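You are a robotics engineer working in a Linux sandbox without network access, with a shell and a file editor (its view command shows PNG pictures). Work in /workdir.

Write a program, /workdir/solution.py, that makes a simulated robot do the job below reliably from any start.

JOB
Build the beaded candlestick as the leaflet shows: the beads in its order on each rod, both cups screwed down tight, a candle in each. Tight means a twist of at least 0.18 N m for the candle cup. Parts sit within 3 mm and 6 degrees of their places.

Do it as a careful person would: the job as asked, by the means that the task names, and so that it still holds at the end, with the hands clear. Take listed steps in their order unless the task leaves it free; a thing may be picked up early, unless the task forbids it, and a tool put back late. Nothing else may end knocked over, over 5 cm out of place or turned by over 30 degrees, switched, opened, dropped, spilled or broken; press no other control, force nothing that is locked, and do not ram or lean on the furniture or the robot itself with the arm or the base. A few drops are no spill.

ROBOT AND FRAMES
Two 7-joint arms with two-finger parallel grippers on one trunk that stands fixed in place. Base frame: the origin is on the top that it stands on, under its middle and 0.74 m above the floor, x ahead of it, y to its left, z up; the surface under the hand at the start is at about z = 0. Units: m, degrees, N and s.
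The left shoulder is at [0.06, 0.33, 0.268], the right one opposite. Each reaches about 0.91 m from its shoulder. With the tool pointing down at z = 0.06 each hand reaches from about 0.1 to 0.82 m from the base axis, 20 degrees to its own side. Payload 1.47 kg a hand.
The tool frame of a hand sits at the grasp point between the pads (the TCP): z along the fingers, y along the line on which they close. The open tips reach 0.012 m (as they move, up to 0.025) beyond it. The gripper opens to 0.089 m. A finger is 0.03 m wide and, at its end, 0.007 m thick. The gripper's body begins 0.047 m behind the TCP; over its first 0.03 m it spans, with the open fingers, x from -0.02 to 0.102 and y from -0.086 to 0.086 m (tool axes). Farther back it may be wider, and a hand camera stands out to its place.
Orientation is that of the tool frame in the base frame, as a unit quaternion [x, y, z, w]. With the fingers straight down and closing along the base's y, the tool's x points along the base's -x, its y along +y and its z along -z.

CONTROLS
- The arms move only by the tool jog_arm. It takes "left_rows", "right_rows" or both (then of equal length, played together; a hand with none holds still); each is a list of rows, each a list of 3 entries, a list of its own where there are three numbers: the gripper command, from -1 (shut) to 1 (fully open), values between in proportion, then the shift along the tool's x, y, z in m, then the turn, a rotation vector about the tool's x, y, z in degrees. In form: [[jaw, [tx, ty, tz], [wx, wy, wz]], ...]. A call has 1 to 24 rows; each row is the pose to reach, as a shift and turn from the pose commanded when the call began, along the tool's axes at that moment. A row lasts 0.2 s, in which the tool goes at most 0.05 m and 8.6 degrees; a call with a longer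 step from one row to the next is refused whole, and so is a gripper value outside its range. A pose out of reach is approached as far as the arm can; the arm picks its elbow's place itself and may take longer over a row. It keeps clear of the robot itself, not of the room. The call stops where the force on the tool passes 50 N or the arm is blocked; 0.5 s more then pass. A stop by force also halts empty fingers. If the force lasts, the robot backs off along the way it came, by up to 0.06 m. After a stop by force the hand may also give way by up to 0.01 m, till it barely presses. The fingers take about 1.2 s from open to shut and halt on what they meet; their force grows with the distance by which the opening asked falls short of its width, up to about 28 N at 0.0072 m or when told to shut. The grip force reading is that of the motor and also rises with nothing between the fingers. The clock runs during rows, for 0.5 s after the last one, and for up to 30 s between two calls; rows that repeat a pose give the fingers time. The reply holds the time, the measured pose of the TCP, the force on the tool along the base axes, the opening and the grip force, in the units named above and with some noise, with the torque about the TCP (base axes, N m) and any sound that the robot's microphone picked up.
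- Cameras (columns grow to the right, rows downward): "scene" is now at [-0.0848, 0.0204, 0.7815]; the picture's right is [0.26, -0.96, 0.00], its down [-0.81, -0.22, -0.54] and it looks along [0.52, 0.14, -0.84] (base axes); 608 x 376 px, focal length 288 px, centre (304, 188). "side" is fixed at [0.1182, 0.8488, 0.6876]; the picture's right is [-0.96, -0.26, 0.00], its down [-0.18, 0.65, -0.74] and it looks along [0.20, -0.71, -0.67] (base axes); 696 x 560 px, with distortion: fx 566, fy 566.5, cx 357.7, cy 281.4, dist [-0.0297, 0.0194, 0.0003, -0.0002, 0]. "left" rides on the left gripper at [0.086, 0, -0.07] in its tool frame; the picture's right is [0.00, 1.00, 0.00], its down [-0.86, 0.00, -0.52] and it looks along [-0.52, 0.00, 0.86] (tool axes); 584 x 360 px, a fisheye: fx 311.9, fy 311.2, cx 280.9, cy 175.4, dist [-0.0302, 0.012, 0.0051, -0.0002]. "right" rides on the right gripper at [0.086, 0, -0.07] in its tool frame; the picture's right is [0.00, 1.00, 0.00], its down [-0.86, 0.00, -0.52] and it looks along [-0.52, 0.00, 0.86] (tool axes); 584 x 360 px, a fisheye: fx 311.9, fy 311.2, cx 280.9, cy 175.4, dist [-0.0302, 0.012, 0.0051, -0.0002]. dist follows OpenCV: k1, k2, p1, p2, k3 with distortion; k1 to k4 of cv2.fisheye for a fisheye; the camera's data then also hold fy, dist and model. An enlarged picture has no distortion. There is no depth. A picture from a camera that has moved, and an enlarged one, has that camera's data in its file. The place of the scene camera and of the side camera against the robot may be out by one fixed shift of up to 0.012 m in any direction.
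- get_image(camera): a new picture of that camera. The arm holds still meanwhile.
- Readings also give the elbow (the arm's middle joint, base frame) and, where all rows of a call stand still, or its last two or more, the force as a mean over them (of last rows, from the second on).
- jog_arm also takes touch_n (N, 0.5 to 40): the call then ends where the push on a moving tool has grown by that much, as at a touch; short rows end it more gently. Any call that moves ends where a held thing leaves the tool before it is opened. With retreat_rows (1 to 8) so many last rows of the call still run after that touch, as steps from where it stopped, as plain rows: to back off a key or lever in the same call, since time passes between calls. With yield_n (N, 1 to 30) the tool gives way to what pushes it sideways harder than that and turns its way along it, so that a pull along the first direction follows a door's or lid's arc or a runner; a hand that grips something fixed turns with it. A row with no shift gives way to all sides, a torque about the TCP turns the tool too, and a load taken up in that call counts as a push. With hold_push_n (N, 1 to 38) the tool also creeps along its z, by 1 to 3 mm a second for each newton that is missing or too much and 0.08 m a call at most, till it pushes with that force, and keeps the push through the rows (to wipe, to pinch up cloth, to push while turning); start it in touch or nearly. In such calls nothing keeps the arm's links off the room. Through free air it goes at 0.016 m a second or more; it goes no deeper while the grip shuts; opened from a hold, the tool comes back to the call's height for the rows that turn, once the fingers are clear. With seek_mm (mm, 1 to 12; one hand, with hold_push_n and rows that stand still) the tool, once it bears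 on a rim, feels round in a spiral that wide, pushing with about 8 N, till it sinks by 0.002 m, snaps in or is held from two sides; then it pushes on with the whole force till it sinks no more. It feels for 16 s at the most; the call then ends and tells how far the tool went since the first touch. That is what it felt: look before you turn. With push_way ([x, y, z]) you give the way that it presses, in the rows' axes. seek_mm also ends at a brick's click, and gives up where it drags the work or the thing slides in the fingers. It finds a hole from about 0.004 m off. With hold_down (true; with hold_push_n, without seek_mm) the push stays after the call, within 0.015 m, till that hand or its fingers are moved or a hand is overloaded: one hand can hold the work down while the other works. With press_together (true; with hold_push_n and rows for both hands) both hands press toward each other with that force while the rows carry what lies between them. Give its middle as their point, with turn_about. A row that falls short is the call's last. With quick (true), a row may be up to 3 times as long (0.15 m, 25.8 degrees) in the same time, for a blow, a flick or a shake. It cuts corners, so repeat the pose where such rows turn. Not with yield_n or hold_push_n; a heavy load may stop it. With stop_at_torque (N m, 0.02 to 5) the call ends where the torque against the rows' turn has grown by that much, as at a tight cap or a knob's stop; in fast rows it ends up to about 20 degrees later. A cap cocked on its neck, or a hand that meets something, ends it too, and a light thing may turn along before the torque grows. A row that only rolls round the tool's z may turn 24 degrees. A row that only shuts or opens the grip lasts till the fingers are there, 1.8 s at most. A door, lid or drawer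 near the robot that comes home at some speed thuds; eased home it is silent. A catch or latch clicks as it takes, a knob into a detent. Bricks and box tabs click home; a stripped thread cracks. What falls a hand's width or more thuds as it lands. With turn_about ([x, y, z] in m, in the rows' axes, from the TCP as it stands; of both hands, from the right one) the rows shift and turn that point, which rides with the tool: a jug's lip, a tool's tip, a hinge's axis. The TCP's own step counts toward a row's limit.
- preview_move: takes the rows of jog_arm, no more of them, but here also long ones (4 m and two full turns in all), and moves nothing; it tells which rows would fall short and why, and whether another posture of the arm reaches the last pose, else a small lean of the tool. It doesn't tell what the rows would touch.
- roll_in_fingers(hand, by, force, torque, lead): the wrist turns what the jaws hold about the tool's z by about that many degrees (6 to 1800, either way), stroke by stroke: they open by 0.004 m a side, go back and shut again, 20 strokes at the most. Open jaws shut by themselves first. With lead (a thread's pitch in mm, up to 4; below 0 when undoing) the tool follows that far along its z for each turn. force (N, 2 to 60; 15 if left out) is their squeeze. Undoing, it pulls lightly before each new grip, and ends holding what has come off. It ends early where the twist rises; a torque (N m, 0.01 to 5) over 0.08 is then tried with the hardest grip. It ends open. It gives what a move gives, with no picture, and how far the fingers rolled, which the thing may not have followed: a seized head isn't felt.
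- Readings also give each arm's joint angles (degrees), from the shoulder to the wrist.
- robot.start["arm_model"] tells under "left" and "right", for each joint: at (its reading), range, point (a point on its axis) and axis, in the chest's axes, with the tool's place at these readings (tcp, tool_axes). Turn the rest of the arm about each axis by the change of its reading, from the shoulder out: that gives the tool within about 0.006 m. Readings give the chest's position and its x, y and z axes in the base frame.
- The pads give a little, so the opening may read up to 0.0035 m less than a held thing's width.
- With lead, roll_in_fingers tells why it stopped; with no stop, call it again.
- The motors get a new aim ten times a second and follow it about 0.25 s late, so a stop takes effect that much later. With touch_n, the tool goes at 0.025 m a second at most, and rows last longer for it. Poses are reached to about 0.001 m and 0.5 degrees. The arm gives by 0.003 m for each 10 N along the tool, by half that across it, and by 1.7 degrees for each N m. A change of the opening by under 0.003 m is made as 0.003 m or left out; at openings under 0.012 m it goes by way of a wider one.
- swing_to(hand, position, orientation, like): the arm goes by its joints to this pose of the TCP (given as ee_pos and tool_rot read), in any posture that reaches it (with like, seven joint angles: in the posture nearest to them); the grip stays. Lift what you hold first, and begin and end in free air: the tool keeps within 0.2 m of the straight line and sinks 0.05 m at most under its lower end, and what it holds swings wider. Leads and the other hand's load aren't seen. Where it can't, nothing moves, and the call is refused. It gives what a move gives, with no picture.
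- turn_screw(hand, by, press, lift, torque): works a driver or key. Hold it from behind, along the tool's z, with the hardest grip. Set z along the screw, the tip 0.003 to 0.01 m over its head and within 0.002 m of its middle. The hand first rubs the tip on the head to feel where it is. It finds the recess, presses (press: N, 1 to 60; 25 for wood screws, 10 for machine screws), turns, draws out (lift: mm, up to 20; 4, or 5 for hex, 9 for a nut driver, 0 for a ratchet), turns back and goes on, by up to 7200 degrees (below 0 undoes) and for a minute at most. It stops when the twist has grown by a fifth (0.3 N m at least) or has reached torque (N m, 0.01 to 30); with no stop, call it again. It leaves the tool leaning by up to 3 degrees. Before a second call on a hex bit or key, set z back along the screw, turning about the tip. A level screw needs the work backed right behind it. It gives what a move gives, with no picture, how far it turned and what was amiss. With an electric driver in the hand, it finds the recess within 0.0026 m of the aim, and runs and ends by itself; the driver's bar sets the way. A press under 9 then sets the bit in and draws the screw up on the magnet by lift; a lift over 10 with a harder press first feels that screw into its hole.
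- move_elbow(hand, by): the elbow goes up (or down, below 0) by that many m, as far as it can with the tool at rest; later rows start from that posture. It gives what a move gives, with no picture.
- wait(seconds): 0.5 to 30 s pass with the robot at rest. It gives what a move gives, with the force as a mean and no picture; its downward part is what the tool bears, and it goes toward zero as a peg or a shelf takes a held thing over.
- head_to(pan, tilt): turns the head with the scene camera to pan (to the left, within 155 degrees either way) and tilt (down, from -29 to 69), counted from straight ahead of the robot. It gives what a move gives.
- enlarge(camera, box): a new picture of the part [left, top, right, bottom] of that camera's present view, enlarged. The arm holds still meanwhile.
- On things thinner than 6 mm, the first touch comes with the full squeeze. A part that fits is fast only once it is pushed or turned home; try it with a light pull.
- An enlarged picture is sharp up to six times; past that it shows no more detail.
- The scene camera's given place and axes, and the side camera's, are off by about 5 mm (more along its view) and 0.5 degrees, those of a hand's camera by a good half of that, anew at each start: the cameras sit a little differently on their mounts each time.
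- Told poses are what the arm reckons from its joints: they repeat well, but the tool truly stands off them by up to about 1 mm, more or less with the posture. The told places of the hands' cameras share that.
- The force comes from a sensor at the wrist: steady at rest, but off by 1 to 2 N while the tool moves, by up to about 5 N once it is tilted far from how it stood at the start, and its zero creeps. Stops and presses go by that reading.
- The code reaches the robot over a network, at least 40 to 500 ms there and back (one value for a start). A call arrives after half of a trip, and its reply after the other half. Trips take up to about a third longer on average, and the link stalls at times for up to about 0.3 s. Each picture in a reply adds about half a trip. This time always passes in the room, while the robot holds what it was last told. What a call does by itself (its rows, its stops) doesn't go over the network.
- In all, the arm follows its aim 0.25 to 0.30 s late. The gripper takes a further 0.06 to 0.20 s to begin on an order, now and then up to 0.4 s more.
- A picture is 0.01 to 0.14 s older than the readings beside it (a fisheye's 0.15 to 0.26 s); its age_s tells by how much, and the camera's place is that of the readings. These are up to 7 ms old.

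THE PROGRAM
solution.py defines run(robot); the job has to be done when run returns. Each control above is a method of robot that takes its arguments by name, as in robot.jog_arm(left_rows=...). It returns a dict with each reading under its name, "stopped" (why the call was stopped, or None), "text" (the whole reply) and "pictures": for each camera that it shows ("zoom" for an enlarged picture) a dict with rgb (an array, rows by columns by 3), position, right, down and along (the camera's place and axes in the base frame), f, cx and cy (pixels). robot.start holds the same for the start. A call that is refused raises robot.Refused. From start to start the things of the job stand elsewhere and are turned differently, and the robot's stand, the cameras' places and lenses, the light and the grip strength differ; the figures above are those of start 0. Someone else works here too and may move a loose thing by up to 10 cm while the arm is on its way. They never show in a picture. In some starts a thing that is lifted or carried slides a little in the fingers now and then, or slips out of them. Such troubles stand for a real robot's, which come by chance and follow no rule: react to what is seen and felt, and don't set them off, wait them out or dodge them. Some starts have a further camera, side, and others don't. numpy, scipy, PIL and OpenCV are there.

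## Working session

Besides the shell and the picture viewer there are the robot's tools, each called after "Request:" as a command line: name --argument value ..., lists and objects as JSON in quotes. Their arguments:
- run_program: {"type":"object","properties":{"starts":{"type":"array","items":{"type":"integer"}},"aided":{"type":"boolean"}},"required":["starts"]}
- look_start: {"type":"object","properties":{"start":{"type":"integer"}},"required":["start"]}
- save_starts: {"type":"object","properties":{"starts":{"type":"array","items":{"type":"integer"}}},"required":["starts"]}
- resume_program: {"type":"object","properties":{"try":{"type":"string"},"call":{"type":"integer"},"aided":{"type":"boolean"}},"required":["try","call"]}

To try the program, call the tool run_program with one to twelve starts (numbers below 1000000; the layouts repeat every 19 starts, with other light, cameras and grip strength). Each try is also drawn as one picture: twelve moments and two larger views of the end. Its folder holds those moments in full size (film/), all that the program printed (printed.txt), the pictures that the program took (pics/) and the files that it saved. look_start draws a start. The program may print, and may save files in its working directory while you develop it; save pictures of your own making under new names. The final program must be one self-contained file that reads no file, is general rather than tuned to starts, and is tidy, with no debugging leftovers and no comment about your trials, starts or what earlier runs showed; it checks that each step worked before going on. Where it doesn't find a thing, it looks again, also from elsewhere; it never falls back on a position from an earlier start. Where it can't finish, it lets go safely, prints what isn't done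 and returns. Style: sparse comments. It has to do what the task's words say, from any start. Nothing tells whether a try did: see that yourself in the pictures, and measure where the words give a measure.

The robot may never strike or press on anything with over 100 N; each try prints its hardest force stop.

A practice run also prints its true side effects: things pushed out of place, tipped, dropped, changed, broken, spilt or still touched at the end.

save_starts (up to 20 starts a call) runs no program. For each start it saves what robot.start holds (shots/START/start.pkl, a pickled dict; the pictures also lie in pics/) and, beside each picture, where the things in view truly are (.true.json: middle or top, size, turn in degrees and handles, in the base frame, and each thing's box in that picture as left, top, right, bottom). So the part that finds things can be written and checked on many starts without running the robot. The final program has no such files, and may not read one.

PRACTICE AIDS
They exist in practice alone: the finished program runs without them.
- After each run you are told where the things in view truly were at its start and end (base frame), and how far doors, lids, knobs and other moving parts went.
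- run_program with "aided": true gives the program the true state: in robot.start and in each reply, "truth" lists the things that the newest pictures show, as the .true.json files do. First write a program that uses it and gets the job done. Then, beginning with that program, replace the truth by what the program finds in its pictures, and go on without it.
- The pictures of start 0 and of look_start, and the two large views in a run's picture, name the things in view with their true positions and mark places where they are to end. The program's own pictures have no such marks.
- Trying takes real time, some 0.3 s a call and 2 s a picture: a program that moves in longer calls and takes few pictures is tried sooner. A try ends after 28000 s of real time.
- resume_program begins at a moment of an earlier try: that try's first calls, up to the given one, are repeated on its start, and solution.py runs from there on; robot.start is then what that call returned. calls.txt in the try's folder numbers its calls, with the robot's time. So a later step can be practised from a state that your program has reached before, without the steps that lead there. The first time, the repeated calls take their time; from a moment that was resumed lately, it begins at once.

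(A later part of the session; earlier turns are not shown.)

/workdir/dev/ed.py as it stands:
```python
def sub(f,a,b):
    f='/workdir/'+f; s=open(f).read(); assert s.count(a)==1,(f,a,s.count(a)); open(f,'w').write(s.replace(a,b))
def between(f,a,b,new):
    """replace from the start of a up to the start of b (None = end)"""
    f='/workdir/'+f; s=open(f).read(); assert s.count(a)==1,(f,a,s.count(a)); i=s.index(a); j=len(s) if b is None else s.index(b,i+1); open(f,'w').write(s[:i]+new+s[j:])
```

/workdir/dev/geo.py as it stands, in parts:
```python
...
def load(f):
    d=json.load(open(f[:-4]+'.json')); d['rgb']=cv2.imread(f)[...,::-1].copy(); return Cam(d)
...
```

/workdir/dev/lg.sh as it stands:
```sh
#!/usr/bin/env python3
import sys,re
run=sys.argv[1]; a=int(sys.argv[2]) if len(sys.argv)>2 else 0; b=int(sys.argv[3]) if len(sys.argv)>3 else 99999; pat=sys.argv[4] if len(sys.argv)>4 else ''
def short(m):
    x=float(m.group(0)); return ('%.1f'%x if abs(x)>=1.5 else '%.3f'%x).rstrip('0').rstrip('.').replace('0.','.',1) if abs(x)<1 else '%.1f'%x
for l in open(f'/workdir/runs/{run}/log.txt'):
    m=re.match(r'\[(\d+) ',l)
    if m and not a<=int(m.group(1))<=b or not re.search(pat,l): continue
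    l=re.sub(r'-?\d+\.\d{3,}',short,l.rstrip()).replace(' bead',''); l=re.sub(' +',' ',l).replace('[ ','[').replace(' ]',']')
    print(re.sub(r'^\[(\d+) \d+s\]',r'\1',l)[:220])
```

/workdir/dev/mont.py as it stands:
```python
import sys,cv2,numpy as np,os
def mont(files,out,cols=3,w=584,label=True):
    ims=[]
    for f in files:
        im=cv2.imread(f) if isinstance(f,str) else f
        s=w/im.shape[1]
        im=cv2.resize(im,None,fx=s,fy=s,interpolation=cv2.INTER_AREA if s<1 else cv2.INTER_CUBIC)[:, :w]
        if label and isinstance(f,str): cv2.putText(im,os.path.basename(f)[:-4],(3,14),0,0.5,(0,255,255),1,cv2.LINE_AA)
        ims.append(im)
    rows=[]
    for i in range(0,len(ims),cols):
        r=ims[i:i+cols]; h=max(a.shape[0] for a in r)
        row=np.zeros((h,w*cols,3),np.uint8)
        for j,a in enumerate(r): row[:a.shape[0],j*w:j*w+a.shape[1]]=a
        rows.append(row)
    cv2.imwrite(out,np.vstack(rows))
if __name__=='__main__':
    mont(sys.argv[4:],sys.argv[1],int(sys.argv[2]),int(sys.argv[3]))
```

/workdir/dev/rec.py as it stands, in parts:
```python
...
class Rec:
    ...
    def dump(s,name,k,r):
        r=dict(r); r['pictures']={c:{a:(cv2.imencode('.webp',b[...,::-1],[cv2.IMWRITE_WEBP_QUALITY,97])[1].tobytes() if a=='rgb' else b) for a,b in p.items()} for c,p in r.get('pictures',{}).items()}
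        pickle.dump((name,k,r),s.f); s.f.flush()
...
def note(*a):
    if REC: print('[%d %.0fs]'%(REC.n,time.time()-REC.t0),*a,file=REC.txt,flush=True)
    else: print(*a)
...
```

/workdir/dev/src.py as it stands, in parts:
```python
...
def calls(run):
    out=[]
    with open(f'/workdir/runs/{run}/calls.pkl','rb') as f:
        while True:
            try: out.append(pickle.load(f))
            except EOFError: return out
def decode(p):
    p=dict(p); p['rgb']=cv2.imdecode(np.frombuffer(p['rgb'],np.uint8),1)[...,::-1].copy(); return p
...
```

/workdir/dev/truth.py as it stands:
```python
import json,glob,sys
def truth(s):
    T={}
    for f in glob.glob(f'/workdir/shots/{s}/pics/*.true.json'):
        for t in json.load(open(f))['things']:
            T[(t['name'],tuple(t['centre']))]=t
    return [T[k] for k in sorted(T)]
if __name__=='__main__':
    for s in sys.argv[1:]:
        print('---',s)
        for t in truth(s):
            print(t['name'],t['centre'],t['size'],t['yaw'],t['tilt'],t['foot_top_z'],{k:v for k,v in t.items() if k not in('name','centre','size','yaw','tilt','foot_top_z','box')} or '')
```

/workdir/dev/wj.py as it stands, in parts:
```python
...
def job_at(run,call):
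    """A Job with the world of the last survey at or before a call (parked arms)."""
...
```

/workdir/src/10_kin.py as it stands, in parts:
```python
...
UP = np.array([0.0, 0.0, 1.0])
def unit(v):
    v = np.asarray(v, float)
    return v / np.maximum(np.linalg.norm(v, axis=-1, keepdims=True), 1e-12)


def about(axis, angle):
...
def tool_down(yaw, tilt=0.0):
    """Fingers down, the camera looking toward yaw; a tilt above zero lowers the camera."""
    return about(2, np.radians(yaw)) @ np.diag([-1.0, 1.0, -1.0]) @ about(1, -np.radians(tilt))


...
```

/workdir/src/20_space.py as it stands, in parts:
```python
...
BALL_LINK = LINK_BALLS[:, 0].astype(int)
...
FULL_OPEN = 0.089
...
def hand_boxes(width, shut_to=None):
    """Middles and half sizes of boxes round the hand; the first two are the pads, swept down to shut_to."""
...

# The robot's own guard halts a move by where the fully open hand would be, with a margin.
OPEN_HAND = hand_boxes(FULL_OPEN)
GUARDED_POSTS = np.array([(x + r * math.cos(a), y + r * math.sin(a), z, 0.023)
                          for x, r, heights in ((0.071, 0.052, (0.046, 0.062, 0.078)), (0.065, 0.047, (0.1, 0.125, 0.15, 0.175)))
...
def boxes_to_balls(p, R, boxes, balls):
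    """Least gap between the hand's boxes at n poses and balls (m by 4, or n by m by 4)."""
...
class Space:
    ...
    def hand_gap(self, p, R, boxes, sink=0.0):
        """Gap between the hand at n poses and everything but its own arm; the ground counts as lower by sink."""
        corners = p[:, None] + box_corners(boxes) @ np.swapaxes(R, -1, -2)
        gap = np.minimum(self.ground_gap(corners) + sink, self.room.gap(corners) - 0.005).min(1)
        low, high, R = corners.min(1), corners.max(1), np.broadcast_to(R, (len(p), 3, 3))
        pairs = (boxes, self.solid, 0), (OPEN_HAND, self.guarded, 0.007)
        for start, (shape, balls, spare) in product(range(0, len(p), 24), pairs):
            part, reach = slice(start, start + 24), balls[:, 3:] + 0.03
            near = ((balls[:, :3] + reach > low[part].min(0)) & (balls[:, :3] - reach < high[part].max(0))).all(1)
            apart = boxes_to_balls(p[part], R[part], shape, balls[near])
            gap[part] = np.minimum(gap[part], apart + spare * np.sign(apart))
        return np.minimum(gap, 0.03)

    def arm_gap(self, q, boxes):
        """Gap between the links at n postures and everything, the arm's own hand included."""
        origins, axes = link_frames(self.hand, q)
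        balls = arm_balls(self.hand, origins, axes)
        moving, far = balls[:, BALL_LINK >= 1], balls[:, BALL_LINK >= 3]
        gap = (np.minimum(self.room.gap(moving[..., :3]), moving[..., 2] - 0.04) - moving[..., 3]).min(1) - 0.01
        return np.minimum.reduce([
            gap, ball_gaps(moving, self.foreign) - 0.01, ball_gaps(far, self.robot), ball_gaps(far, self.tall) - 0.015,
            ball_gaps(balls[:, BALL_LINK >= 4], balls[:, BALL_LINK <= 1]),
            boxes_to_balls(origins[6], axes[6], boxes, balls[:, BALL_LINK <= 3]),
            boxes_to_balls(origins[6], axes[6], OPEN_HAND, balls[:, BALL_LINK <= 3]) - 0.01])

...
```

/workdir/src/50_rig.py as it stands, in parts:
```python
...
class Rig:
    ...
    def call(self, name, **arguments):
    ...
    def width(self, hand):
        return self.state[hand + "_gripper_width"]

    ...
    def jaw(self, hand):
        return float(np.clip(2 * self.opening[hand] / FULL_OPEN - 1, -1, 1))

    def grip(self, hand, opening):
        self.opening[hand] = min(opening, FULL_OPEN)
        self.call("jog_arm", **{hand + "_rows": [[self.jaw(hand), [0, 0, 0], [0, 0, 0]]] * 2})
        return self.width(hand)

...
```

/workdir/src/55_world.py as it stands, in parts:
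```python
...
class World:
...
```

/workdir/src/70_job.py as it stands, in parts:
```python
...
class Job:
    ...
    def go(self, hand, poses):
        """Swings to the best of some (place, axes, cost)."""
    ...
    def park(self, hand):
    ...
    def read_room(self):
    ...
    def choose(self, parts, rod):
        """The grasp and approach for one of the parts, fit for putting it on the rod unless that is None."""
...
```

```bash
cd /workdir && cat src/45_find.py
```

```text
# ---------------------------------------------------------------- finding things

BOARD_HALF, BOARD_TOP = (0.095, 0.13), 0.009
PLATE_HALF, PLATE_TOP = (0.09, 0.0375), 0.014
CELL = 0.0025
TABLE = np.moveaxis(np.mgrid[0.02:0.62:CELL, -0.5:0.74:CELL, 0:1][..., 0], 0, -1)


def grid(span, step):
    """Level shifts up to a span."""
    count = int(span / step)
    return step * np.mgrid[-count:count + 1, -count:count + 1, 0:1].reshape(3, -1).T


def wall_place(views, across, along, axis):
    """Where the grey top gives way to a warmer wall, or None."""
    points = np.zeros((len(across), len(along), 3))
    points[..., axis], points[..., 1 - axis] = across[:, None], along
    values = np.hstack([np.where(v.shows(points), v.tones(points, 1.0)[..., 1:].sum(-1), np.nan) for v in views])
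    known = np.isfinite(values).sum(1) > 8
    if known.sum() < 24:
        return None
    rise = np.convolve(np.nanmedian(values[known], 1), np.repeat([1, -1], 10) / 10, "valid")
    return across[known][rise.argmax() + 10] if rise.max() > 0.03 else None


def side_wall(views):
    return wall_place(views, np.arange(-0.38, -0.68, -0.002), np.arange(0.2, 0.55, 0.004), 1)


def back_wall(views, side):
    return wall_place(views, np.arange(0.5, 0.86, 0.002), np.r_[side + 0.05:side + 0.36:0.004, 0.56:0.72:0.004], 0)


def find_leaflet(views, near, span, step):
    """The middle and yaw of the leaflet's front edge, by the paper being brighter than what lies round it."""
    side, rise = np.array([0, Room.LEAFLET_HALF, 0]), 0.6 * Room.LEAFLET_RISE
    points, ways = segments(np.array([(side + rise, side), (side, -side), (-side, rise - side)]), 0.012)
    inward = 0.8 * step * np.cross(unit(np.cross(rise, side)), ways)
    shifts = np.mgrid[-span[0]:span[0]:step, -span[1]:span[1]:step, 0:1].reshape(3, -1).T
    views = [view for view in views if view.shows(near + points).any()]
    found = []
    for yaw in np.radians(np.arange(-8, 8.1, 1.0)):
        pairs = near + shifts[:, None, None] + np.array([points + inward, points - inward]) @ about(2, yaw).T
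        total, seen = 0.0, 8
        for view in views:
            shown, bright = view.shows(pairs).all(1), view.tones(pairs, 1.5)[..., 0]
            total, seen = total + (shown * np.tanh(5 * (bright[:, 0] - bright[:, 1]))).sum(1), seen + shown.sum(1)
        score = total / seen - 1.2 * np.linalg.norm(shifts, axis=1) - 0.3 * abs(yaw)
        found.append((score.max(), near + shifts[score.argmax()], yaw))
    return max(found, key=lambda guess: guess[0])[1:]


def level_map(views, z, value):
    """The mean over the views of value(view, points) on the table's grid at heights z, and how many views show each cell."""
    points = TABLE + np.multiply.outer(z + 0 * TABLE[..., 0], UP)
    total, seen = np.zeros(TABLE.shape[:2], complex), np.zeros(TABLE.shape[:2])
    for view in views:
        shown = view.shows(points)
        if shown.any():
            total[shown] += value(view, points[shown])
            seen += shown
    return total / np.maximum(seen, 1), seen


def slab_guesses(views, half, top, taken, count):
    """The best places for a flat box's outline, by edges that don't belong to the slabs already taken."""
    def lines(view, points):
        blur = view.blur_for(view.at * (1, 1, 0), 0.001)
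        strengths = [view.edge(*view.normals(points, about(2, a)[:, 0]), blur) for a in np.arange(4) * np.pi / 4]
        field = np.dot(np.transpose(strengths), (1, 1j, -1, -1j))
        return field / (np.abs(field) + 0.06)

    field, _ = level_map(views, top, lines)
    for slab in taken:
        field[slab.outside(TABLE) < 0.006] = 0
    reach = int(np.hypot(*half) / CELL) + 2
    yaws, scores = np.radians(np.arange(-90, 90, 2.0)), []
    for yaw in yaws:
        points, ways = Slab((0, 0), yaw, half, top).rim(CELL / 2)
        kernel = np.zeros((2 * reach + 1,) * 2, np.float32)
        np.add.at(kernel, tuple(np.round(points[:, :2] / CELL).astype(int).T + reach), np.round((ways @ about(2, yaw))[:, 0] ** 2) * 2 - 1)
        scores.append(cv2.filter2D(np.float32((field * np.exp(-2j * yaw)).real), -1, kernel / len(points), borderType=cv2.BORDER_CONSTANT))
    scores, slabs = np.array(scores), []
    for _ in range(count):
        k, i, j = np.unravel_index(scores.argmax(), scores.shape)
        slabs.append(fit_slab(views, Slab(TABLE[i, j, :2], yaws[k], half, top), (0.003, 0.002, 0.0012)))
        slabs[-1].score = scores[k, i, j]
        scores[:, slabs[-1].outside(TABLE) < 0.6 * min(half)] = 0
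    return slabs


def fit_slab(views, slab, reaches):
    points, ways = Slab((0, 0), 0, slab.half, slab.top).rim(0.004)

    def outline(view, at, R):
        rim = at + points @ R.T
        facing = (np.cross(ways, UP) @ R.T * (view.at - rim)).sum(1) > 0
        return rim - np.outer(facing, slab.top * UP), ways @ R.T

    fit = Fit(views, outline, np.r_[slab.middle, 0], about(2, slab.yaw), (0.004, 0.004, 1e-4, 1e-4, 1e-4, 0.04),
              reaches, (0.0005, 0.001))
    return Slab(fit.at[:2], math.atan2(fit.R[1, 0], fit.R[0, 0]), slab.half, slab.top)


def ground(slabs, points):
    """The height of what lies under the points."""
    return np.max([0 * points[..., 0]] + [slab.top * (slab.outside(points) < 0) for slab in slabs], 0)


def directions(tilts, step):
    """Unit vectors at the given tilts from the vertical, about a step apart (degrees)."""
    found = []
    for tilt in np.radians(tilts):
        yaws = np.linspace(0, 2 * np.pi, max(round(360 * math.sin(tilt) / step), 1), endpoint=False)
        found.append(about(2, yaws) @ (math.sin(tilt), 0, math.cos(tilt)))
    return np.vstack(found)


def likely_axes(kind):
    if kind.is_bead:
        axes = directions((0, 45, 90), 40)
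        return axes[(axes[:, 2] > 0.1) | (axes[:, 1] > -0.01)]
    return {DISH: directions((0, 24, 180), 18), CUP: directions((0, 90, 180), 24), CANDLE: directions((0, 90), 10)}[kind]


def all_axes(kind):
    if kind.is_bead:
        axes = directions(np.arange(0, 91, 18), 20)
        return axes[(axes[:, 2] > 0.1) | (axes[:, 1] > -0.01)]
    if kind is DISH:
        return directions((0, 10, 20, 30, 160, 180), 11)
    return directions((0, 20, 65, 78, 90, 102, 115, 180), 14) if kind is CUP else directions((0, 8, 80, 90, 100), 8)


def resting_height(kind, slabs, at, axis):
    skin = kind.skin @ frame_on(axis).T
    skin = skin[skin[:, 2] < skin[:, 2].min() + 0.014]
    lowest = skin[skin[:, 2].argmin()] * (1, 1, 0) - kind.depth_below(axis) * UP
    skin = np.vstack([lowest, skin[::len(skin) // 60 + 1]])
    return (ground(slabs, at[..., None, :] + skin) - skin[:, 2]).max(-1)


def colour_match(kind, view, points):
    tone = view.tones(points, 2.2) - view.grey
    tone = np.concatenate([tone, tone[..., 2:] - tone[..., 1:2]], -1)
    inside = np.minimum(tone - kind.colour[:, 0], kind.colour[:, 1] - tone) / (0.3, 0.1, 0.1, 0.08)
    return np.clip(inside.min(-1) + 0.5, 0, 1)


def colour_share(kind, views, at, axis):
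    """How much of a part's body has its kind's colour."""
    heights = np.linspace(kind.bottom, -kind.bottom, 7)[1:-1]
    radii = 0.72 * np.interp(heights, *kind.outer.T[::-1])
    points = at + circles(np.column_stack([radii, heights]), 10)[0] @ frame_on(axis).T
    return (sum((colour_match(kind, view, points) * view.shows(points)).sum() for view in views)
            / (sum(view.shows(points).sum() for view in views) + 5))


def pose_scores(shape, views, at, axes, size):
    """For n poses, the length of outline that lies on edges less that which doesn't, and the share that does."""
    total, found, seen = np.zeros((3, len(at)))
    for view in views:
        half = np.array(view.rgb.shape[1::-1]) / 2
        rows = np.flatnonzero((np.abs(view.project(at) - half) < 1.12 * half).all(1))
        for part in np.array_split(rows, len(rows) // 3000 + 1) if len(rows) else ():
            points, ways, length = shape.edges(view, at[part], axes[part])
            uv, normal = view.normals(points, ways)
            strength, shown = view.edge(uv, normal, view.blur_for(at[part[0]], size)), sample(view.open, uv, True)
            support = (shown * strength / (strength + 0.15)).mean(-1)
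            total[part] += length * (support - 0.25 * shown.mean(-1))
            found[part] += support
            seen[part] += shown.mean(-1)
    return total / (seen + 0.5), found / (seen + 0.15)


class Part:
    def __init__(self, kind, at, axis, edges=0.0, colour=0.0):
        self.kind, self.at, self.axis, self.edges, self.colour = kind, at, axis, edges, colour
        self.balls = as_balls(at + kind.skin @ frame_on(axis).T, 0.0005)
        self.failed, self.seen_closely = [], False

    @property
    def score(self):
        return self.edges * min(self.colour / 0.5, 1) ** 0.7

    def reluctance(self, R):
        """What a grasp costs for being in doubt, or like those that failed."""
        return 0.3 * (not self.seen_closely) + sum(0.4 + 1.5 * (np.trace(R.T @ before) > 2.7) for before in self.failed)


def locate(kind, views, slabs, at, axes, span, near=False):
    """The part that rests near a place, upright or with its axis near one of the given ones."""
    views = [view for view in views if view.shows(at + kind.hull).any()] or views[:1]
    step, slack, height_error = (0.0013, (0.0003, 0.001), 0.0012) if near else (0.0018, (0.0007, 0.004), 0.001)
    shifts, axes = grid(span, step), np.vstack([UP, axes[axes[:, 2] < 0.999]])
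    places = np.array([(at + shifts) * (1, 1, 0) + np.outer(resting_height(kind, slabs, at + shifts, axis), UP) for axis in axes])
    coarse, _ = pose_scores(kind, views, places.reshape(-1, 3), np.repeat(axes, len(shifts), 0), step / 2)
    coarse, fits = coarse.reshape(len(axes), -1), []
    for tried in range(min(5 if near else 4, len(axes))):
        k = coarse.max(1).argmax() if tried else 0
        fit = Fit(views, kind.outline, places[k, coarse[k].argmax()], frame_on(axes[k]),
                  [0.003, 0.003, height_error] + [0.2 if tried else 0.002] * 3, (0.002, 0.0014, 0.001, 0.0007, 0.0005)[:4 + near], slack)
        length = np.mean([kind.edges(view, fit.at, fit.R[:, 2])[2] for view, _ in fit.shifts])
        steady = not tried or not 0.25 < abs(fit.R[2, 2]) < (0.995 if kind is CUP else 2)
        fits.append((length * (fit.share - 0.25 - (0 if steady else 0.04 if near or kind is DISH else 0.1)), fit))
        alike = axes @ axes[k]
        coarse[(np.abs(alike) if kind.is_bead else alike) > (0.97 if kind is DISH or not tried else 0.9)] = -1
    fit = max(fits, key=lambda pair: pair[0])[1]
    axis = fit.R[:, 2]
    if abs(axis[2]) > math.cos(math.radians(9 if kind.is_bead else 3)):
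        axis = UP * (1 if kind.is_bead else np.sign(axis[2]))
    shown = max(view.shows(kind.outline(view, fit.at, fit.R)[0]).mean() for view in views)
    return Part(kind, fit.at, axis, fit.share * min(shown + 0.2, 1), colour_share(kind, views, fit.at, axis))


def settled(part, slabs, at):
    """The part at a place, but at its resting height where that is near."""
    rest = resting_height(part.kind, slabs, at, part.axis)
    return Part(part.kind, np.r_[at[:2], rest if abs(rest - at[2]) < 0.003 else at[2]], part.axis, part.edges, part.colour)


def nearby_axes(kind, axis):
    if kind.is_bead or kind is CUP:
        return all_axes(kind)
    axes = directions((0, 12, 24) if kind is DISH else (0, 7, 14), 10) @ frame_on(axis).T
    return axes if kind is DISH else np.vstack([axes, -axes])


def candidates(kind, views, slabs, free):
    """Possible parts of a kind on the free cells of the table's grid, the most likely first."""
    cells, places, axes, cues = [], [], [], {}
    for axis in likely_axes(kind):
        level = 0.01 if kind.is_bead else round(float(kind.depth_below(axis)), 2)
        if level not in cues:
            cue, _ = level_map(views, ground(slabs, TABLE) + level, lambda view, points: colour_match(kind, view, points))
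            cues[level] = cv2.GaussianBlur(cue.real, (0, 0), 0.3 * kind.radius / CELL)
        cue = cues[level] * free
        spots = (cue > 0.22) & (cue > 0.6 * cv2.dilate(cue, np.ones((9, 9))))
        at = TABLE[spots] + np.multiply.outer(ground(slabs, TABLE[spots]) + kind.depth_below(axis), UP)
        cells.append(cue[spots])
        places.append(at)
        axes.append(axis + 0 * at)
    cues, places, axes = (np.concatenate(values) for values in (cells, places, axes))
    length, share = pose_scores(kind, views, places, axes, 0.0012)
    score = (length + 0.02) * share * np.minimum(cues, 0.6)
    while len(score) and score.max() > 0:
        best = score.argmax()
        yield locate(kind, views, slabs, places[best], nearby_axes(kind, axes[best]), 0.004 if kind.is_bead else 0.0075)
        score[np.linalg.norm((places - places[best])[:, :2], axis=1) < 1.1 * kind.radius] = 0


def overlap(a, b):
    """Whether two parts would take up the same room."""
    cores = [part.at + np.linspace(-1, 1, 7)[:, None] * part.axis * max(part.kind.height / 2 - 0.008, 0) for part in (a, b)]
    apart = np.linalg.norm((cores[0][:, None] - cores[1])[..., :2], axis=2).min()
    return apart < 0.65 * (a.kind.radius + b.kind.radius)


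def find_parts(views, slabs, free, wanted, vacant):
    """Up to the wanted number of each kind, the surest first; those that a close look didn't find count for less."""
    def busy(view, points):
        xx, _, yy = view.filtered(contrast, view.blur_for(view.at * (1, 1, 0), 0.0012), view.project(points)).T
        return (xx + yy) / (xx + yy + 0.15 ** 2)

    edges, _ = level_map(views, ground(slabs, TABLE) + 0.01, busy)
    guesses = []
    for kind, count in wanted.items():
        near_edges = cv2.GaussianBlur(edges.real, (0, 0), 0.7 * kind.radius / CELL) > 0.08
        sure = []
        for tried, part in enumerate(candidates(kind, views, slabs, free & near_edges) if count else ()):
            part.edges *= 0.7 ** sum(gone.kind is kind and overlap(gone, part) for gone in vacant)
            guesses.append(part)
            if part.score > 0.55 and not any(overlap(part, known) for known in sure):
                sure.append(part)
            if tried >= count + (1 if len(sure) >= count else 11):
                break
        for part in sure if len(sure) <= count else ():
            free = free & (np.linalg.norm((TABLE - part.at)[..., :2], axis=-1) > kind.radius)
    parts = []
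    for part in sorted(guesses, key=lambda part: -part.score):
        if (part.score > 0.2 and sum(p.kind is part.kind for p in parts) < wanted[part.kind]
                and not any(overlap(part, p) for p in parts)):
            parts.append(settled(part, slabs, part.at))
    return parts


def table_tone(views):
    """The bare table's brightness and colour cast in one camera's pictures."""
    points = TABLE[20:180:4, ::4]
    tone = np.vstack([view.tones(points, 1.5)[view.shows(points)] for view in views])
    tone = tone[tone[:, 0] <= max(5.45, np.median(tone[:, 0]))]
    return np.median(tone[tone[:, 2] <= np.median(tone[:, 2])], 0)


def locate_closely(part, views, slabs):
    """The part as near views show it; where they don't at first, the search is widened."""
    kind = part.kind
    seen = locate(kind, views, slabs, part.at, all_axes(kind), 0.006, near=True)
    if seen.score > 0.5 and np.linalg.norm(seen.at - part.at) < 0.005:
        return seen
    rough = locate(kind, views, slabs, part.at, likely_axes(kind), 0.02)
    again = [locate(kind, views, slabs, guess.at, all_axes(kind), 0.004, near=True) for guess in (seen, rough)]
    return max([seen] + again, key=lambda guess: guess.score)


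def locate_held(hold, views):
    """Where a held part sits in the fingers, and the share of its outline found. Its distance is taken as known."""
    kind, views, (at, axis) = hold.kind, [view.in_hand() for view in views], hold.taken
    sight = unit(at - MOUNT_AT)
    frame = np.stack([np.cross((0, 1, 0), sight), (0, 1, 0), sight], 1)
    across, along = np.mgrid[-0.012:0.0121:0.0005, -0.008:0.0081:0.004].reshape(2, -1)
    places = at + np.outer(across, frame[:, 0]) + np.outer(along, sight)
    sideways = (0, -5, 5, -10, 10, -15, 15) if kind.is_bead else (0,)
    axes = np.array([about(1, math.radians(a)) @ unit(axis + (0, math.radians(b), 0))
                     for b, a in product(sideways, (0, *range(-45, 46, 5)))])
    doubt = np.minimum(angle_between(axes, axis) / hold.play, 4) / 20
    support = pose_scores(kind, views, np.tile(places, (len(axes), 1)), np.repeat(axes, len(places), 0), 0.0004)[1]
    support, fits = support.reshape(len(axes), -1) - 6 * np.abs(across) - 6 * np.abs(along), []
    for k in (0, *np.argsort(doubt / 3 - support.max(1))[:6]):
        i = support[k].argmax()
        fit = Fit(views, kind.outline, places[i], frame_on(axes[k]), (0.001, 0.0005, 1e-5, 0.02, 0.02, 0.02),
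                  (0.001, 0.0006, 0.0004, 0.0003), (1e-5, 0.002), frame)
        fits.append((fit.share - doubt[k] - 8 * abs(across[i]), fit.at - along[i] * sight, fit.R[:, 2], fit.share, along[i] + fit.shifts[0][1] @ sight))
    best = max(fits, key=lambda fit: fit[0])
    note("held", "across %.1f along %.1f turn %.0f" % (1000 * (best[1] - at) @ frame[:, 0], 1000 * best[4], angle_between(best[2], axis)), "%.2f vs %.2f" % (best[3], fits[0][3]))
    return best[1:4]


def locate_upright(shape, views, at, span):
    """The fit of an upright shape near a place."""
    shifts, fits = grid(span, 0.0005), []
    support = pose_scores(shape, views, at + shifts, UP + 0 * shifts, 0.0003)[1] - 4 * np.linalg.norm(shifts, axis=1)
    for _ in range(4):
        shift = shifts[support.argmax()]
        fits.append(Fit(views, shape.outline, at + shift, np.eye(3), (0.002, 0.002, 0.0008, 0.01, 0.01, 0.01),
                        (0.0009, 0.0006, 0.0004, 0.0003), (0.0001, 0.0005)))
        support[np.linalg.norm(shifts - shift, axis=1) < 0.0008] = -1
    return max(fits, key=lambda fit: fit.share - 4 * np.linalg.norm(fit.at - at))
```

```bash
cd /workdir/dev && export OMP_NUM_THREADS=1 OPENBLAS_NUM_THREADS=1; python3 - <<'E'
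from ed import *
f='src/20_space.py'
sub(f,'''# The robot's own guard halts a move by where the fully open hand would be, with a margin.
OPEN_HAND = hand_boxes(FULL_OPEN)
''','''# The robot's own guard halts a hand well short of the shoulder posts.
''')
sub(f,"y + r * math.sin(a), z, 0.023)","y + r * math.sin(a), z, 0.0245)")
sub(f,'''        pairs = (boxes, self.solid, 0), (OPEN_HAND, self.guarded, 0.007)
        for start, (shape, balls, spare) in product(range(0, len(p), 24), pairs):
''','''        for start, (balls, spare) in product(range(0, len(p), 24), ((self.solid, 0), (self.guarded, 0.007))):
''')
sub(f,"boxes_to_balls(p[part], R[part], shape, balls[near])","boxes_to_balls(p[part], R[part], boxes, balls[near])")
sub(f,'''            boxes_to_balls(origins[6], axes[6], boxes, balls[:, BALL_LINK <= 3]),
            boxes_to_balls(origins[6], axes[6], OPEN_HAND, balls[:, BALL_LINK <= 3]) - 0.01])''','''            boxes_to_balls(origins[6], axes[6], boxes, balls[:, BALL_LINK <= 3]) - 0.014])''')
E
sed -i 's/OPEN_HAND/boxes/' wj.py
cat > t23.py <<'E'
from wj import *
def tryit(run,call,at):
    j=job_at(run,call); w=j.world
    p=min(w.parts,key=lambda p:np.linalg.norm(p.at[:2]-at)); p.failed=[]
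    for rod in(0,None):
        t=time.time(); b=j.choose([p],rod)
        print(run,p.kind.name,p.at,p.axis.round(2),rod,b and '%.2f %s z %s y %s lift %s hold %s open %.3f play %.4f'%(b[0].cost,b[1].hand,b[0].R[:,2].round(2),b[0].R[:,1].round(2),b[0].lift.round(2),b[0].hold.at,b[0].widths[1],b[0].style.play),b and np.degrees(b[1].q).round(),'%.0fs'%(time.time()-t))
if __name__=='__main__':
  tryit('026_start14',490,(0.15,.31)); tryit('026_start10',380,(.143,.379));tryit('026_start5',680,(.14,.28));tryit('026_start5',330,(.14,.40))
  tryit('023_start6',500,(0.175,.39)); tryit('023_start7',480,(.19,.42)); tryit('023_start7',480,(.1,0))
E
python3 t23.py
```

```text
026_start14 small bead [0.1497 0.3101 0.0114] [ 0.91  0.39 -0.13] 0 None None 0s
026_start14 small bead [0.1497 0.3101 0.0114] [ 0.91  0.39 -0.13] None 3.86 right z [-0.34  0.04 -0.94] y [-0.12 -0.99  0.  ] lift [ 0.49 -0.06  1.  ] hold [-0.004   0.      0.0206] open 0.024 play 0.0040 [65. 48.  2. 48. 18. 90. 72.] 0s
026_start10 disc bead [0.1431 0.3799 0.0113] [-0.67  0.    0.74] 0 None None 0s
026_start10 disc bead [0.1431 0.3799 0.0113] [-0.67  0.    0.74] None None None 1s
026_start5 spacer bead [0.1418 0.2777 0.0095] [-1.    0.02  0.09] 0 None None 0s
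026_start5 spacer bead [0.1418 0.2777 0.0095] [-1.    0.02  0.09] None None None 1s
026_start5 spacer bead [0.1417 0.4039 0.0095] [ 0.99 -0.06 -0.09] 0 2.35 left z [-0.58  0.04 -0.81] y [-0.06 -1.    0.  ] lift [ 0.84 -0.05  1.  ] hold [0.011  0.     0.0181] open 0.019 play 0.0040 [-16. -18.   6. 151.  -7.  81. -12.] 0s
026_start5 spacer bead [0.1417 0.4039 0.0095] [ 0.99 -0.06 -0.09] None 4.11 left z [-0.75 -0.15 -0.64] y [-0.2   0.98  0.  ] lift [0.42 0.09 1.  ] hold [-0.0122  0.      0.016 ] open 0.020 play 0.0040 [  61.  -39.  -71.  132.  -20.  115. -156.] 0s
023_start6 spacer bead [0.175  0.3922 0.006 ] [0. 0. 1.] 0 2.63 left z [-0.64  0.   -0.77] y [0. 1. 0.] lift [0.44 0.   1.  ] hold [-0.0122  0.      0.0215] open 0.019 play 0.0040 [  67.  -42.  -64.  132.  -23.  111. -156.] 0s
023_start6 spacer bead [0.175  0.3922 0.006 ] [0. 0. 1.] None 2.60 left z [-0.77  0.   -0.64] y [0. 1. 0.] lift [0.44 0.   1.  ] hold [-0.0122  0.      0.0215] open 0.019 play 0.0040 [  83.  -46.  -77.  126.  -23.  118. -150.] 0s
023_start7 spacer bead [0.1902 0.4204 0.015 ] [0. 0. 1.] 0 2.60 left z [-0.2  -0.74 -0.64] y [-0.97  0.26  0.  ] lift [0.06 0.24 1.  ] hold [-0.0122  0.      0.0215] open 0.019 play 0.0040 [  25.  -50.  -72.  132.   -9.  106. -126.] 1s
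023_start7 spacer bead [0.1902 0.4204 0.015 ] [0. 0. 1.] None 2.60 left z [-0.2  -0.74 -0.64] y [-0.97  0.26  0.  ] lift [0.06 0.24 1.  ] hold [-0.0122  0.      0.0215] open 0.019 play 0.0040 [  25.  -50.  -72.  132.   -9.  106. -126.] 1s
023_start7 candle [0.098  0.0046 0.0112] [-1.    0.    0.02] 0 None None 0s
023_start7 candle [0.098  0.0046 0.0112] [-1.    0.    0.02] None 0.93 left z [-0.52  0.   -0.86] y [-0. -1.  0.] lift [ 0.5 -0.   1. ] hold [ 0.0132 -0.      0.0151] open 0.021 play 0.0040 [ 33.  -9.  18. 127.  26.  83.  42.] 0s
```

```bash
cd /workdir && for r in 15 17 18 16 4; do echo == $r; dev/lg.sh 026_start$r 0 9999 'TROUBLE'; done; echo; dev/lg.sh 026_start14 0 497 'TROUBLE'; dev/lg.sh 026_start10 0 390 'TROUBLE';  dev/lg.sh 026_start5 0 690 'TROUBLE'; cat dev/tr.py
```

```text
== 15
118 TROUBLE the round isn't where it was
374 TROUBLE the swing went astray: None
464 TROUBLE the dish lies otherwise than it seemed
564 TROUBLE the swing went astray: None
610 TROUBLE the dish slipped out of the fingers
715 TROUBLE the cup didn't go on
734 TROUBLE the cup didn't go on
740 TROUBLE the rod isn't where it was
804 TROUBLE the cup didn't go on
967 TROUBLE a candle was moved to get at it
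== 17
339 TROUBLE a round was moved to get at it
385 TROUBLE the round lies otherwise than it seemed
393 TROUBLE the round lies otherwise than it seemed
577 TROUBLE the cup can't go on as it is held
637 TROUBLE the swing went astray: None
715 TROUBLE the fingers didn't get round the cup
731 TROUBLE a cup was moved to get at it
784 TROUBLE the cup can't go on as it is held
== 18
116 TROUBLE the round lies otherwise than it seemed
369 TROUBLE the fingers missed the spacer
430 TROUBLE no clear line for the hand
543 TROUBLE a cup was moved to get at it
685 TROUBLE a cup was moved to get at it
== 16
483 TROUBLE the hands can't both get at the candlestick
483 TROUBLE the hands can't both get at the candlestick
483 TROUBLE the hands can't both get at the candlestick
607 TROUBLE the cup can't be lowered as it is held
706 TROUBLE the candle didn't go on
== 4
282 TROUBLE the disc can't be lowered as it is held
340 TROUBLE the round lies otherwise than it seemed
349 TROUBLE the fingers didn't get round the round
368 TROUBLE the round can't be lowered as it is held
417 TROUBLE no clear line for the hand
718 TROUBLE a candle was moved to get at it

191 TROUBLE the disc can't go on as it is held
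315 TROUBLE the disc didn't stay on
383 TROUBLE the small can't be lowered as it is held
389 TROUBLE the small doesn't show well in the fingers
189 TROUBLE the fingers missed the disc
339 TROUBLE a candle was moved to get at it
390 TROUBLE the fingers didn't get round the disc
343 TROUBLE a spacer was moved to get at it
392 TROUBLE the spacer can't go on as it is held
545 TROUBLE a candle was moved to get at it
586 TROUBLE no spacer can be gripped
638 TROUBLE no clear line for the hand
688 TROUBLE the fingers didn't get round the spacer
"""tr.py run from to hand name: truth of the named thing nearest the hand, per call"""
import sys; sys.path.insert(0,'/workdir/dev')
from src import *
run,a,b,hand,name=sys.argv[1],int(sys.argv[2]),int(sys.argv[3]),sys.argv[4],sys.argv[5]
C=calls(run); last=None
for i in range(a,b+1):
    n,k,r=C[i]
    if hand+'_ee_pos' not in r: continue
    p=np.array(r[hand+'_ee_pos']); R=Rotation.from_quat(r[hand+'_tool_rot']).as_matrix()
    T=[t for t in r.get('truth',[]) if name in t['name']]; B=[t for t in r.get('truth',[]) if 'base' in t['name']]
    s='%d %s p %s F %s w %.1f'%(i,n[:5],np.round(p*1000,1),r[hand+'_contact_force'],1000*r[hand+'_gripper_width'])
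    if T:
        t=min(T,key=lambda t:np.linalg.norm(t['centre']-p)); s+=' | %s tilt %s loc %s'%(t['centre'],t['tilt'],np.round((t['centre']-p)@R*1000))
    if B: s+=' | B %s %s %s'%(B[0]['centre'][:2],B[0]['yaw'],B[0]['tilt'])
    if r.get('stopped'): s+=' STOP'
    print(' '.join(s.split()).replace(' 0.',' .').replace('[0.','[.').replace('-0.','-.').replace('[ ','['))
```

```bash
cd /workdir/dev && export OMP_NUM_THREADS=1 OPENBLAS_NUM_THREADS=1; cat > t33.py <<'E'
from src import *
ims=[]
for run,idx in (('026_start14',(502,504)),('026_start10',(386,388)),('026_start5',(684,686))):
    C=calls(run)
    for i0 in idx:
        i=next(i for i in range(i0,i0+6) if C[i][0]=='enlarge')
        im=decode(C[i][2]['pictures']['zoom'])['rgb'][...,::-1]; ims.append(cv2.resize(im,(420,420)))
    for t in C[0][2]['truth']:
        if np.hypot(t['centre'][0]-0.06,t['centre'][1]-0.33)<0.13: print(run,t['name'],t['centre'],t['tilt'],t['yaw'])
cv2.imwrite('/tmp/a.png',np.vstack([np.hstack(ims[0::2]),np.hstack(ims[1::2])]))
E
python3 t33.py
```

```text
026_start14 small bead [0.15, 0.308, 0.011] 99 108.0
026_start10 disc bead [0.143, 0.379, 0.011] 43 -60.0
026_start10 small bead [0.172, 0.295, 0.019] 0 -67.0
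026_start5 spacer bead [0.141, 0.278, 0.01] 43 73.0
026_start5 spacer bead [0.139, 0.403, 0.01] 54 -76.0
```

View /tmp/a.png

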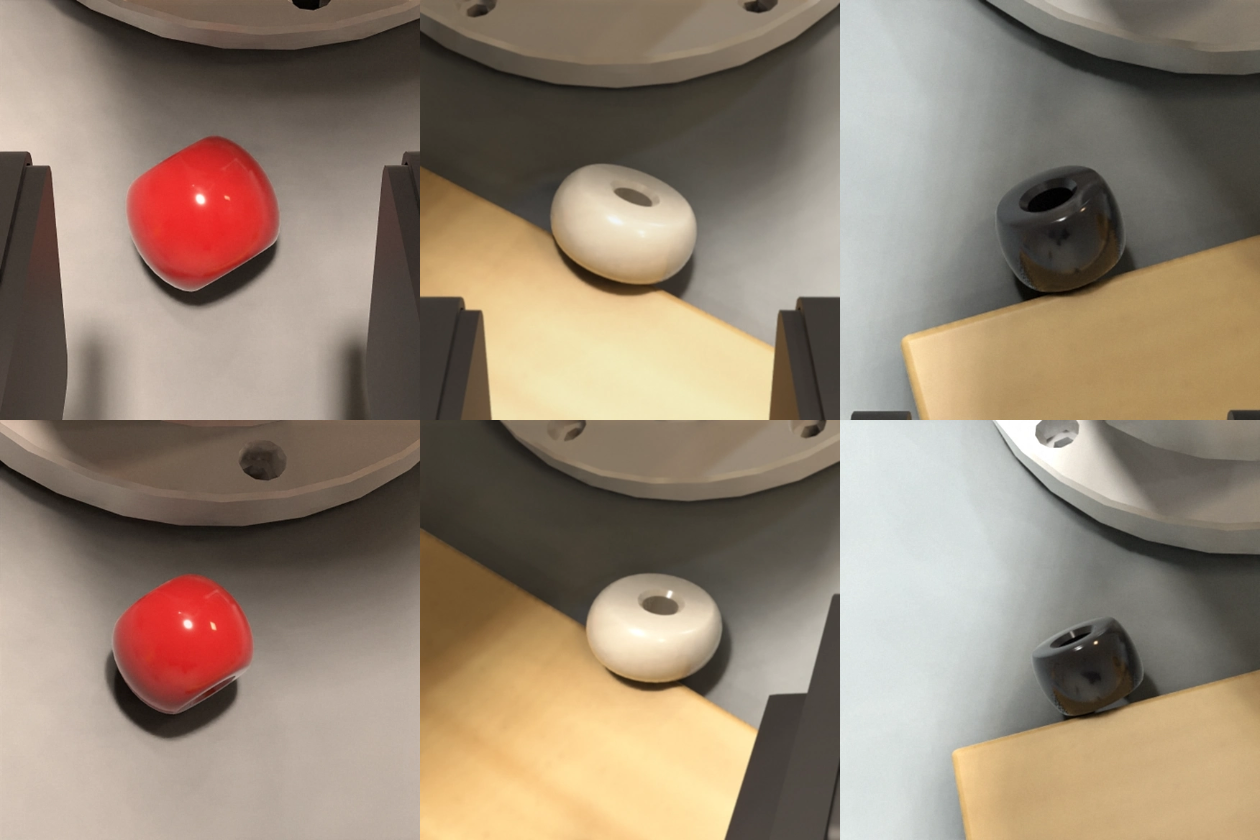

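```bash
cd /workdir && cat dev/build.sh dev/common.py && cat > dev/e_self3.py <<'E'
def _run(robot):
    job=Job(robot); rig=job.rig; job.world=World(job.read_room()); job.park('right'); job.park('left'); out=[]; rng=np.random.default_rng(1)
    hand,col='left',(0.06,0.33)
    def probe(tag,az,R,z,side):
        u=np.array([math.cos(math.radians(az)),math.sin(math.radians(az)),0]); v=np.cross(UP,u)
        p,R0=rig.aim[hand]; turn=Rotation.from_matrix(R0.T@R).as_rotvec(degrees=True).tolist()
        a=np.r_[col,z]+0.16*u+side*v; b=a-0.13*u
        rows=[[rig.jaw(hand),((x-p)@R0).tolist(),turn] for x in (a,b)]
        try: r=rig.call('preview_move',**{hand+'_rows':rows})
        except Trouble as t: note(t); return
        out.append((tag,rig.width(hand),az,z,side,a,b,R,r['text']))
    for roll in (0,180):
        R=tool_down(180,40)@about(2,math.radians(roll)); job.go(hand,[(np.r_[col,0.27]+(0.22,0,0),R,0)])
        rig.grip(hand,0)
        for tilt in (25,45,65):
            for z in np.arange(-0.02,0.09,0.004): probe(('z',roll,tilt),0,tool_down(180,tilt)@about(2,math.radians(roll)),z,0)
        for side in np.arange(-0.07,0.071,0.005): probe(('side',roll,45),0,tool_down(180,45)@about(2,math.radians(roll)),0.04,side)
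        rig.grip(hand,0.032)
        for _ in range(250):
            az=rng.uniform(-45,45); R=tool_down(az+180+rng.normal(0,20),rng.uniform(18,65))@about(2,math.radians(roll+rng.normal(0,15)))
            probe(('r',roll,0),az,R,rng.uniform(0.005,0.05),rng.uniform(-.03,.03))
        pickle.dump(out,open('probe.pkl','wb'))
E
dev/build.sh dev/e_self3.py
```

```text
#!/bin/bash
cd /workdir; cat src/*.py dev/rec.py dev/common.py ${1:-dev/e.py} > solution.py; python3 -c "import ast;ast.parse(open('solution.py').read())"
_run=run
_enl=Rig.enlarge
def _enlarge(self,camera,box):
    v=_enl(self,camera,box); v.index=REC.n; v.offset=self.offset[camera]; v.hidden=None; return v
Rig.enlarge=_enlarge
_wo=View.without
def _without(self,local):
    v=_wo(self,local); v.hidden=local; return v
View.without=_without
CAP=open('cap.pkl','wb')
def _enc(a):
    if isinstance(a,View): return ('View',a.index,a.offset,a.grey,a.hidden)
    if isinstance(a,Kind): return ('Kind',a.name)
    if isinstance(a,Shape): return ('Rod',ROD_ENDS.index(a))
    if isinstance(a,(Part,Hold,Slab,Room)): return (type(a).__name__,{k:_enc(b) for k,b in a.__dict__.items() if k not in('balls','failed')})
    if isinstance(a,list): return [_enc(b) for b in a]
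    return a
def _cap(name):
    f=globals()[name]
    def g(*a,**k):
        pickle.dump((name,REC.n,_enc(list(a)),k),CAP); CAP.flush(); return f(*a,**k)
    globals()[name]=g
for _n in('locate_closely','locate_held','locate_upright'): _cap(_n)
_read=World.read
def _wread(self,views,held):
    pickle.dump(('read',REC.n,_enc([self.room,views,held,[list(s) for s in self.stand.stacks],list(self.stand.tight)]),{}),CAP)
    _read(self,views,held)
    pickle.dump(('world',REC.n,_enc([self.room,self.boards,list(self.stand.tips),self.parts]),{}),CAP); CAP.flush()
    note('survey tips',self.stand.tips,len(self.parts),'weak',[(p.kind.name,p.at.round(3).tolist(),round(float(p.score),2)) for p in self.parts if p.score<0.4])
World.read=_wread
def run(robot):
    global REC
    REC=Rec(robot)
    try: _run(REC)
    except Exception:
        note(traceback.format_exc()); print(traceback.format_exc()[-600:])
    note('END t',REC.last_t); print('calls',REC.n,'t',REC.last_t,'real %.0f'%(time.time()-REC.t0))
```

Request:
run_program --starts '[0]' --aided true

```text
start 0: the program ran to its end; ended at 58 s after 736 calls; force stops 0; side effects: none; picture: runs/027_start0/film.png
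truly, at the start (base frame, m): candlestick base middle [0.345, 0.081, 0.086], turned -11.0 degrees; spacer bead middle [0.335, 0.394, 0.015], turned -90.0 degrees; round bead middle [0.31, -0.084, 0.021], turned 176.0 degrees; disc bead middle [0.282, 0.374, 0.006], turned -123.0 degrees; barrel bead middle [0.308, -0.03, 0.023], turned -108.0 degrees; disc bead middle [0.47, 0.341, 0.015], turned 117.0 degrees; round bead middle [0.438, -0.062, 0.021], turned 83.0 degrees; small bead middle [0.455, 0.28, 0.019], turned -90.0 degrees; spacer bead middle [0.418, -0.193, 0.015], turned -84.0 degrees; drip dish middle [0.324, 0.508, 0.014], turned -54.0 degrees; beeswax candle middle [0.471, 0.442, 0.047], turned -79.0 degrees; spacer bead middle [0.324, 0.32, 0.015], turned 2.0 degrees; barrel bead middle [0.367, -0.11, 0.023], turned 93.0 degrees; disc bead middle [0.437, 0.396, 0.015], turned 20.0 degrees; small bead middle [0.352, 0.218, 0.01], turned 21.0 degrees; round bead middle [0.428, 0.182, 0.012], turned 80.0 degrees
truly, at the end (base frame, m): candlestick base middle [0.345, 0.081, 0.086], turned -11.0 degrees; spacer bead middle [0.335, 0.394, 0.015], turned -90.0 degrees; round bead middle [0.31, -0.084, 0.021], turned 176.0 degrees; disc bead middle [0.282, 0.374, 0.006], turned -123.0 degrees; barrel bead middle [0.308, -0.03, 0.023], turned -108.0 degrees; disc bead middle [0.47, 0.341, 0.015], turned 117.0 degrees; round bead middle [0.438, -0.062, 0.021], turned 83.0 degrees; small bead middle [0.455, 0.28, 0.019], turned -90.0 degrees; spacer bead middle [0.418, -0.193, 0.015], turned -84.0 degrees; drip dish middle [0.324, 0.508, 0.014], turned -54.0 degrees; beeswax candle middle [0.471, 0.442, 0.047], turned -79.0 degrees; spacer bead middle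 [0.324, 0.32, 0.015], turned 2.0 degrees; barrel bead middle [0.367, -0.11, 0.023], turned 93.0 degrees; disc bead middle [0.437, 0.396, 0.015], turned 20.0 degrees; small bead middle [0.352, 0.218, 0.01], turned 21.0 degrees; round bead middle [0.428, 0.182, 0.012], turned 80.0 degrees
calls 736 t 45.5 real 212
```

```bash
cd /workdir/dev && export OMP_NUM_THREADS=1 OPENBLAS_NUM_THREADS=1; cat > t34.py <<'E'
from src import *
import re
P=pickle.load(open('/workdir/runs/027_start0/probe.pkl','rb'))
D=[]
for tag,w,az,z,side,a,b,R,t in P:
    m=re.search(r'row 2: (.*?); short by ([\d.]+) m and ([\d.]+)',t)
    if not m or 'row 1' in t or 'body' not in m[1]: continue
    D.append((tag,w,az,z,side,b+float(m[2])*unit(a-b),R,unit(a-b)))
if __name__=='__main__':
  print(len(P),len(D)); print(P[3][-1][:400])
  for tag in sorted({d[0] for d in D if d[0][0]!='r'}):
    rows=[d for d in D if d[0]==tag]
    print(tag,' '.join('%.0f:%.0f'%(1000*(d[3] if tag[0]=='z' else d[4]),1000*(d[5][0]-0.06)) for d in rows))
E
python3 t34.py
```

```text
726 689
left hand would fall short: row 2 (row 2: the arm would meet the robot's body; short by 0.07 m and 0.0 degrees; no clear posture reaches the last pose from here)
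('side', 0, 45) -70:68 -65:77 -60:84 -55:90 -50:95 -45:99 -40:102 -35:104 -30:107 -25:109 -20:110 -15:111 -10:111 -5:111 0:111 5:111 10:111 15:111 20:110 25:109 30:107 35:104 40:102 45:99 50:95 55:90 60:84 65:77 70:68
('side', 180, 45) -70:71 -65:83 -60:84 -55:91 -50:95 -45:99 -40:102 -35:104 -30:106 -25:109 -20:110 -15:111 -10:111 -5:111 0:111 5:111 10:111 15:111 20:110 25:109 30:106 35:104 40:102 45:99 50:95 55:90 60:84 65:76 70:72
('z', 0, 25) -20:100 -16:100 -12:100 -8:100 12:91 16:92 20:95 24:97 28:98 32:100 36:102 40:103 44:106 48:107 52:109 56:109 60:109 64:109 68:109 72:109 76:109 80:109 84:109 88:109
('z', 0, 45) -20:67 -16:67 -12:67 -8:67 -4:67 0:69 4:73 8:77 12:84 16:88 20:92 24:96 28:100 32:104 36:107 40:111 44:113 48:113 52:113 56:113 60:113 64:113 68:113 72:113 76:113 80:113 84:113 88:113
('z', 0, 65) -20:34 -16:34 -12:38 -8:45 -4:48 0:50 4:54 8:62 12:76 16:84 20:92 24:100 28:108 32:113 36:113 40:113 44:113 48:113 52:113 56:113 60:113 64:113 68:113 72:113 76:113 80:113 84:113 88:113
('z', 180, 25) -8:148 -4:136 0:136 4:139 8:137 12:136 16:139 20:137 24:139 28:136 32:137 36:139 40:139 44:137 48:149 52:148 56:147 60:144 64:141 68:139 72:136 76:133 80:128 84:126 88:126
('z', 180, 45) -20:95 -16:95 -12:95 -8:95 -4:95 0:95 4:95 8:95 12:95 16:95 20:95 24:96 28:100 32:104 36:107 40:111 44:113 48:113 52:113 56:113 60:113 64:113 68:113 72:113 76:113 80:113 84:115 88:126
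('z', 180, 65) -20:60 -16:54 -12:54 -8:54 -4:54 0:54 4:56 8:64 12:75 16:84 20:92 24:100 28:110 32:113 36:113 40:113 44:113 48:113 52:113 56:113 60:113 64:113 68:113 72:113 76:113 80:113 84:113 88:113
```

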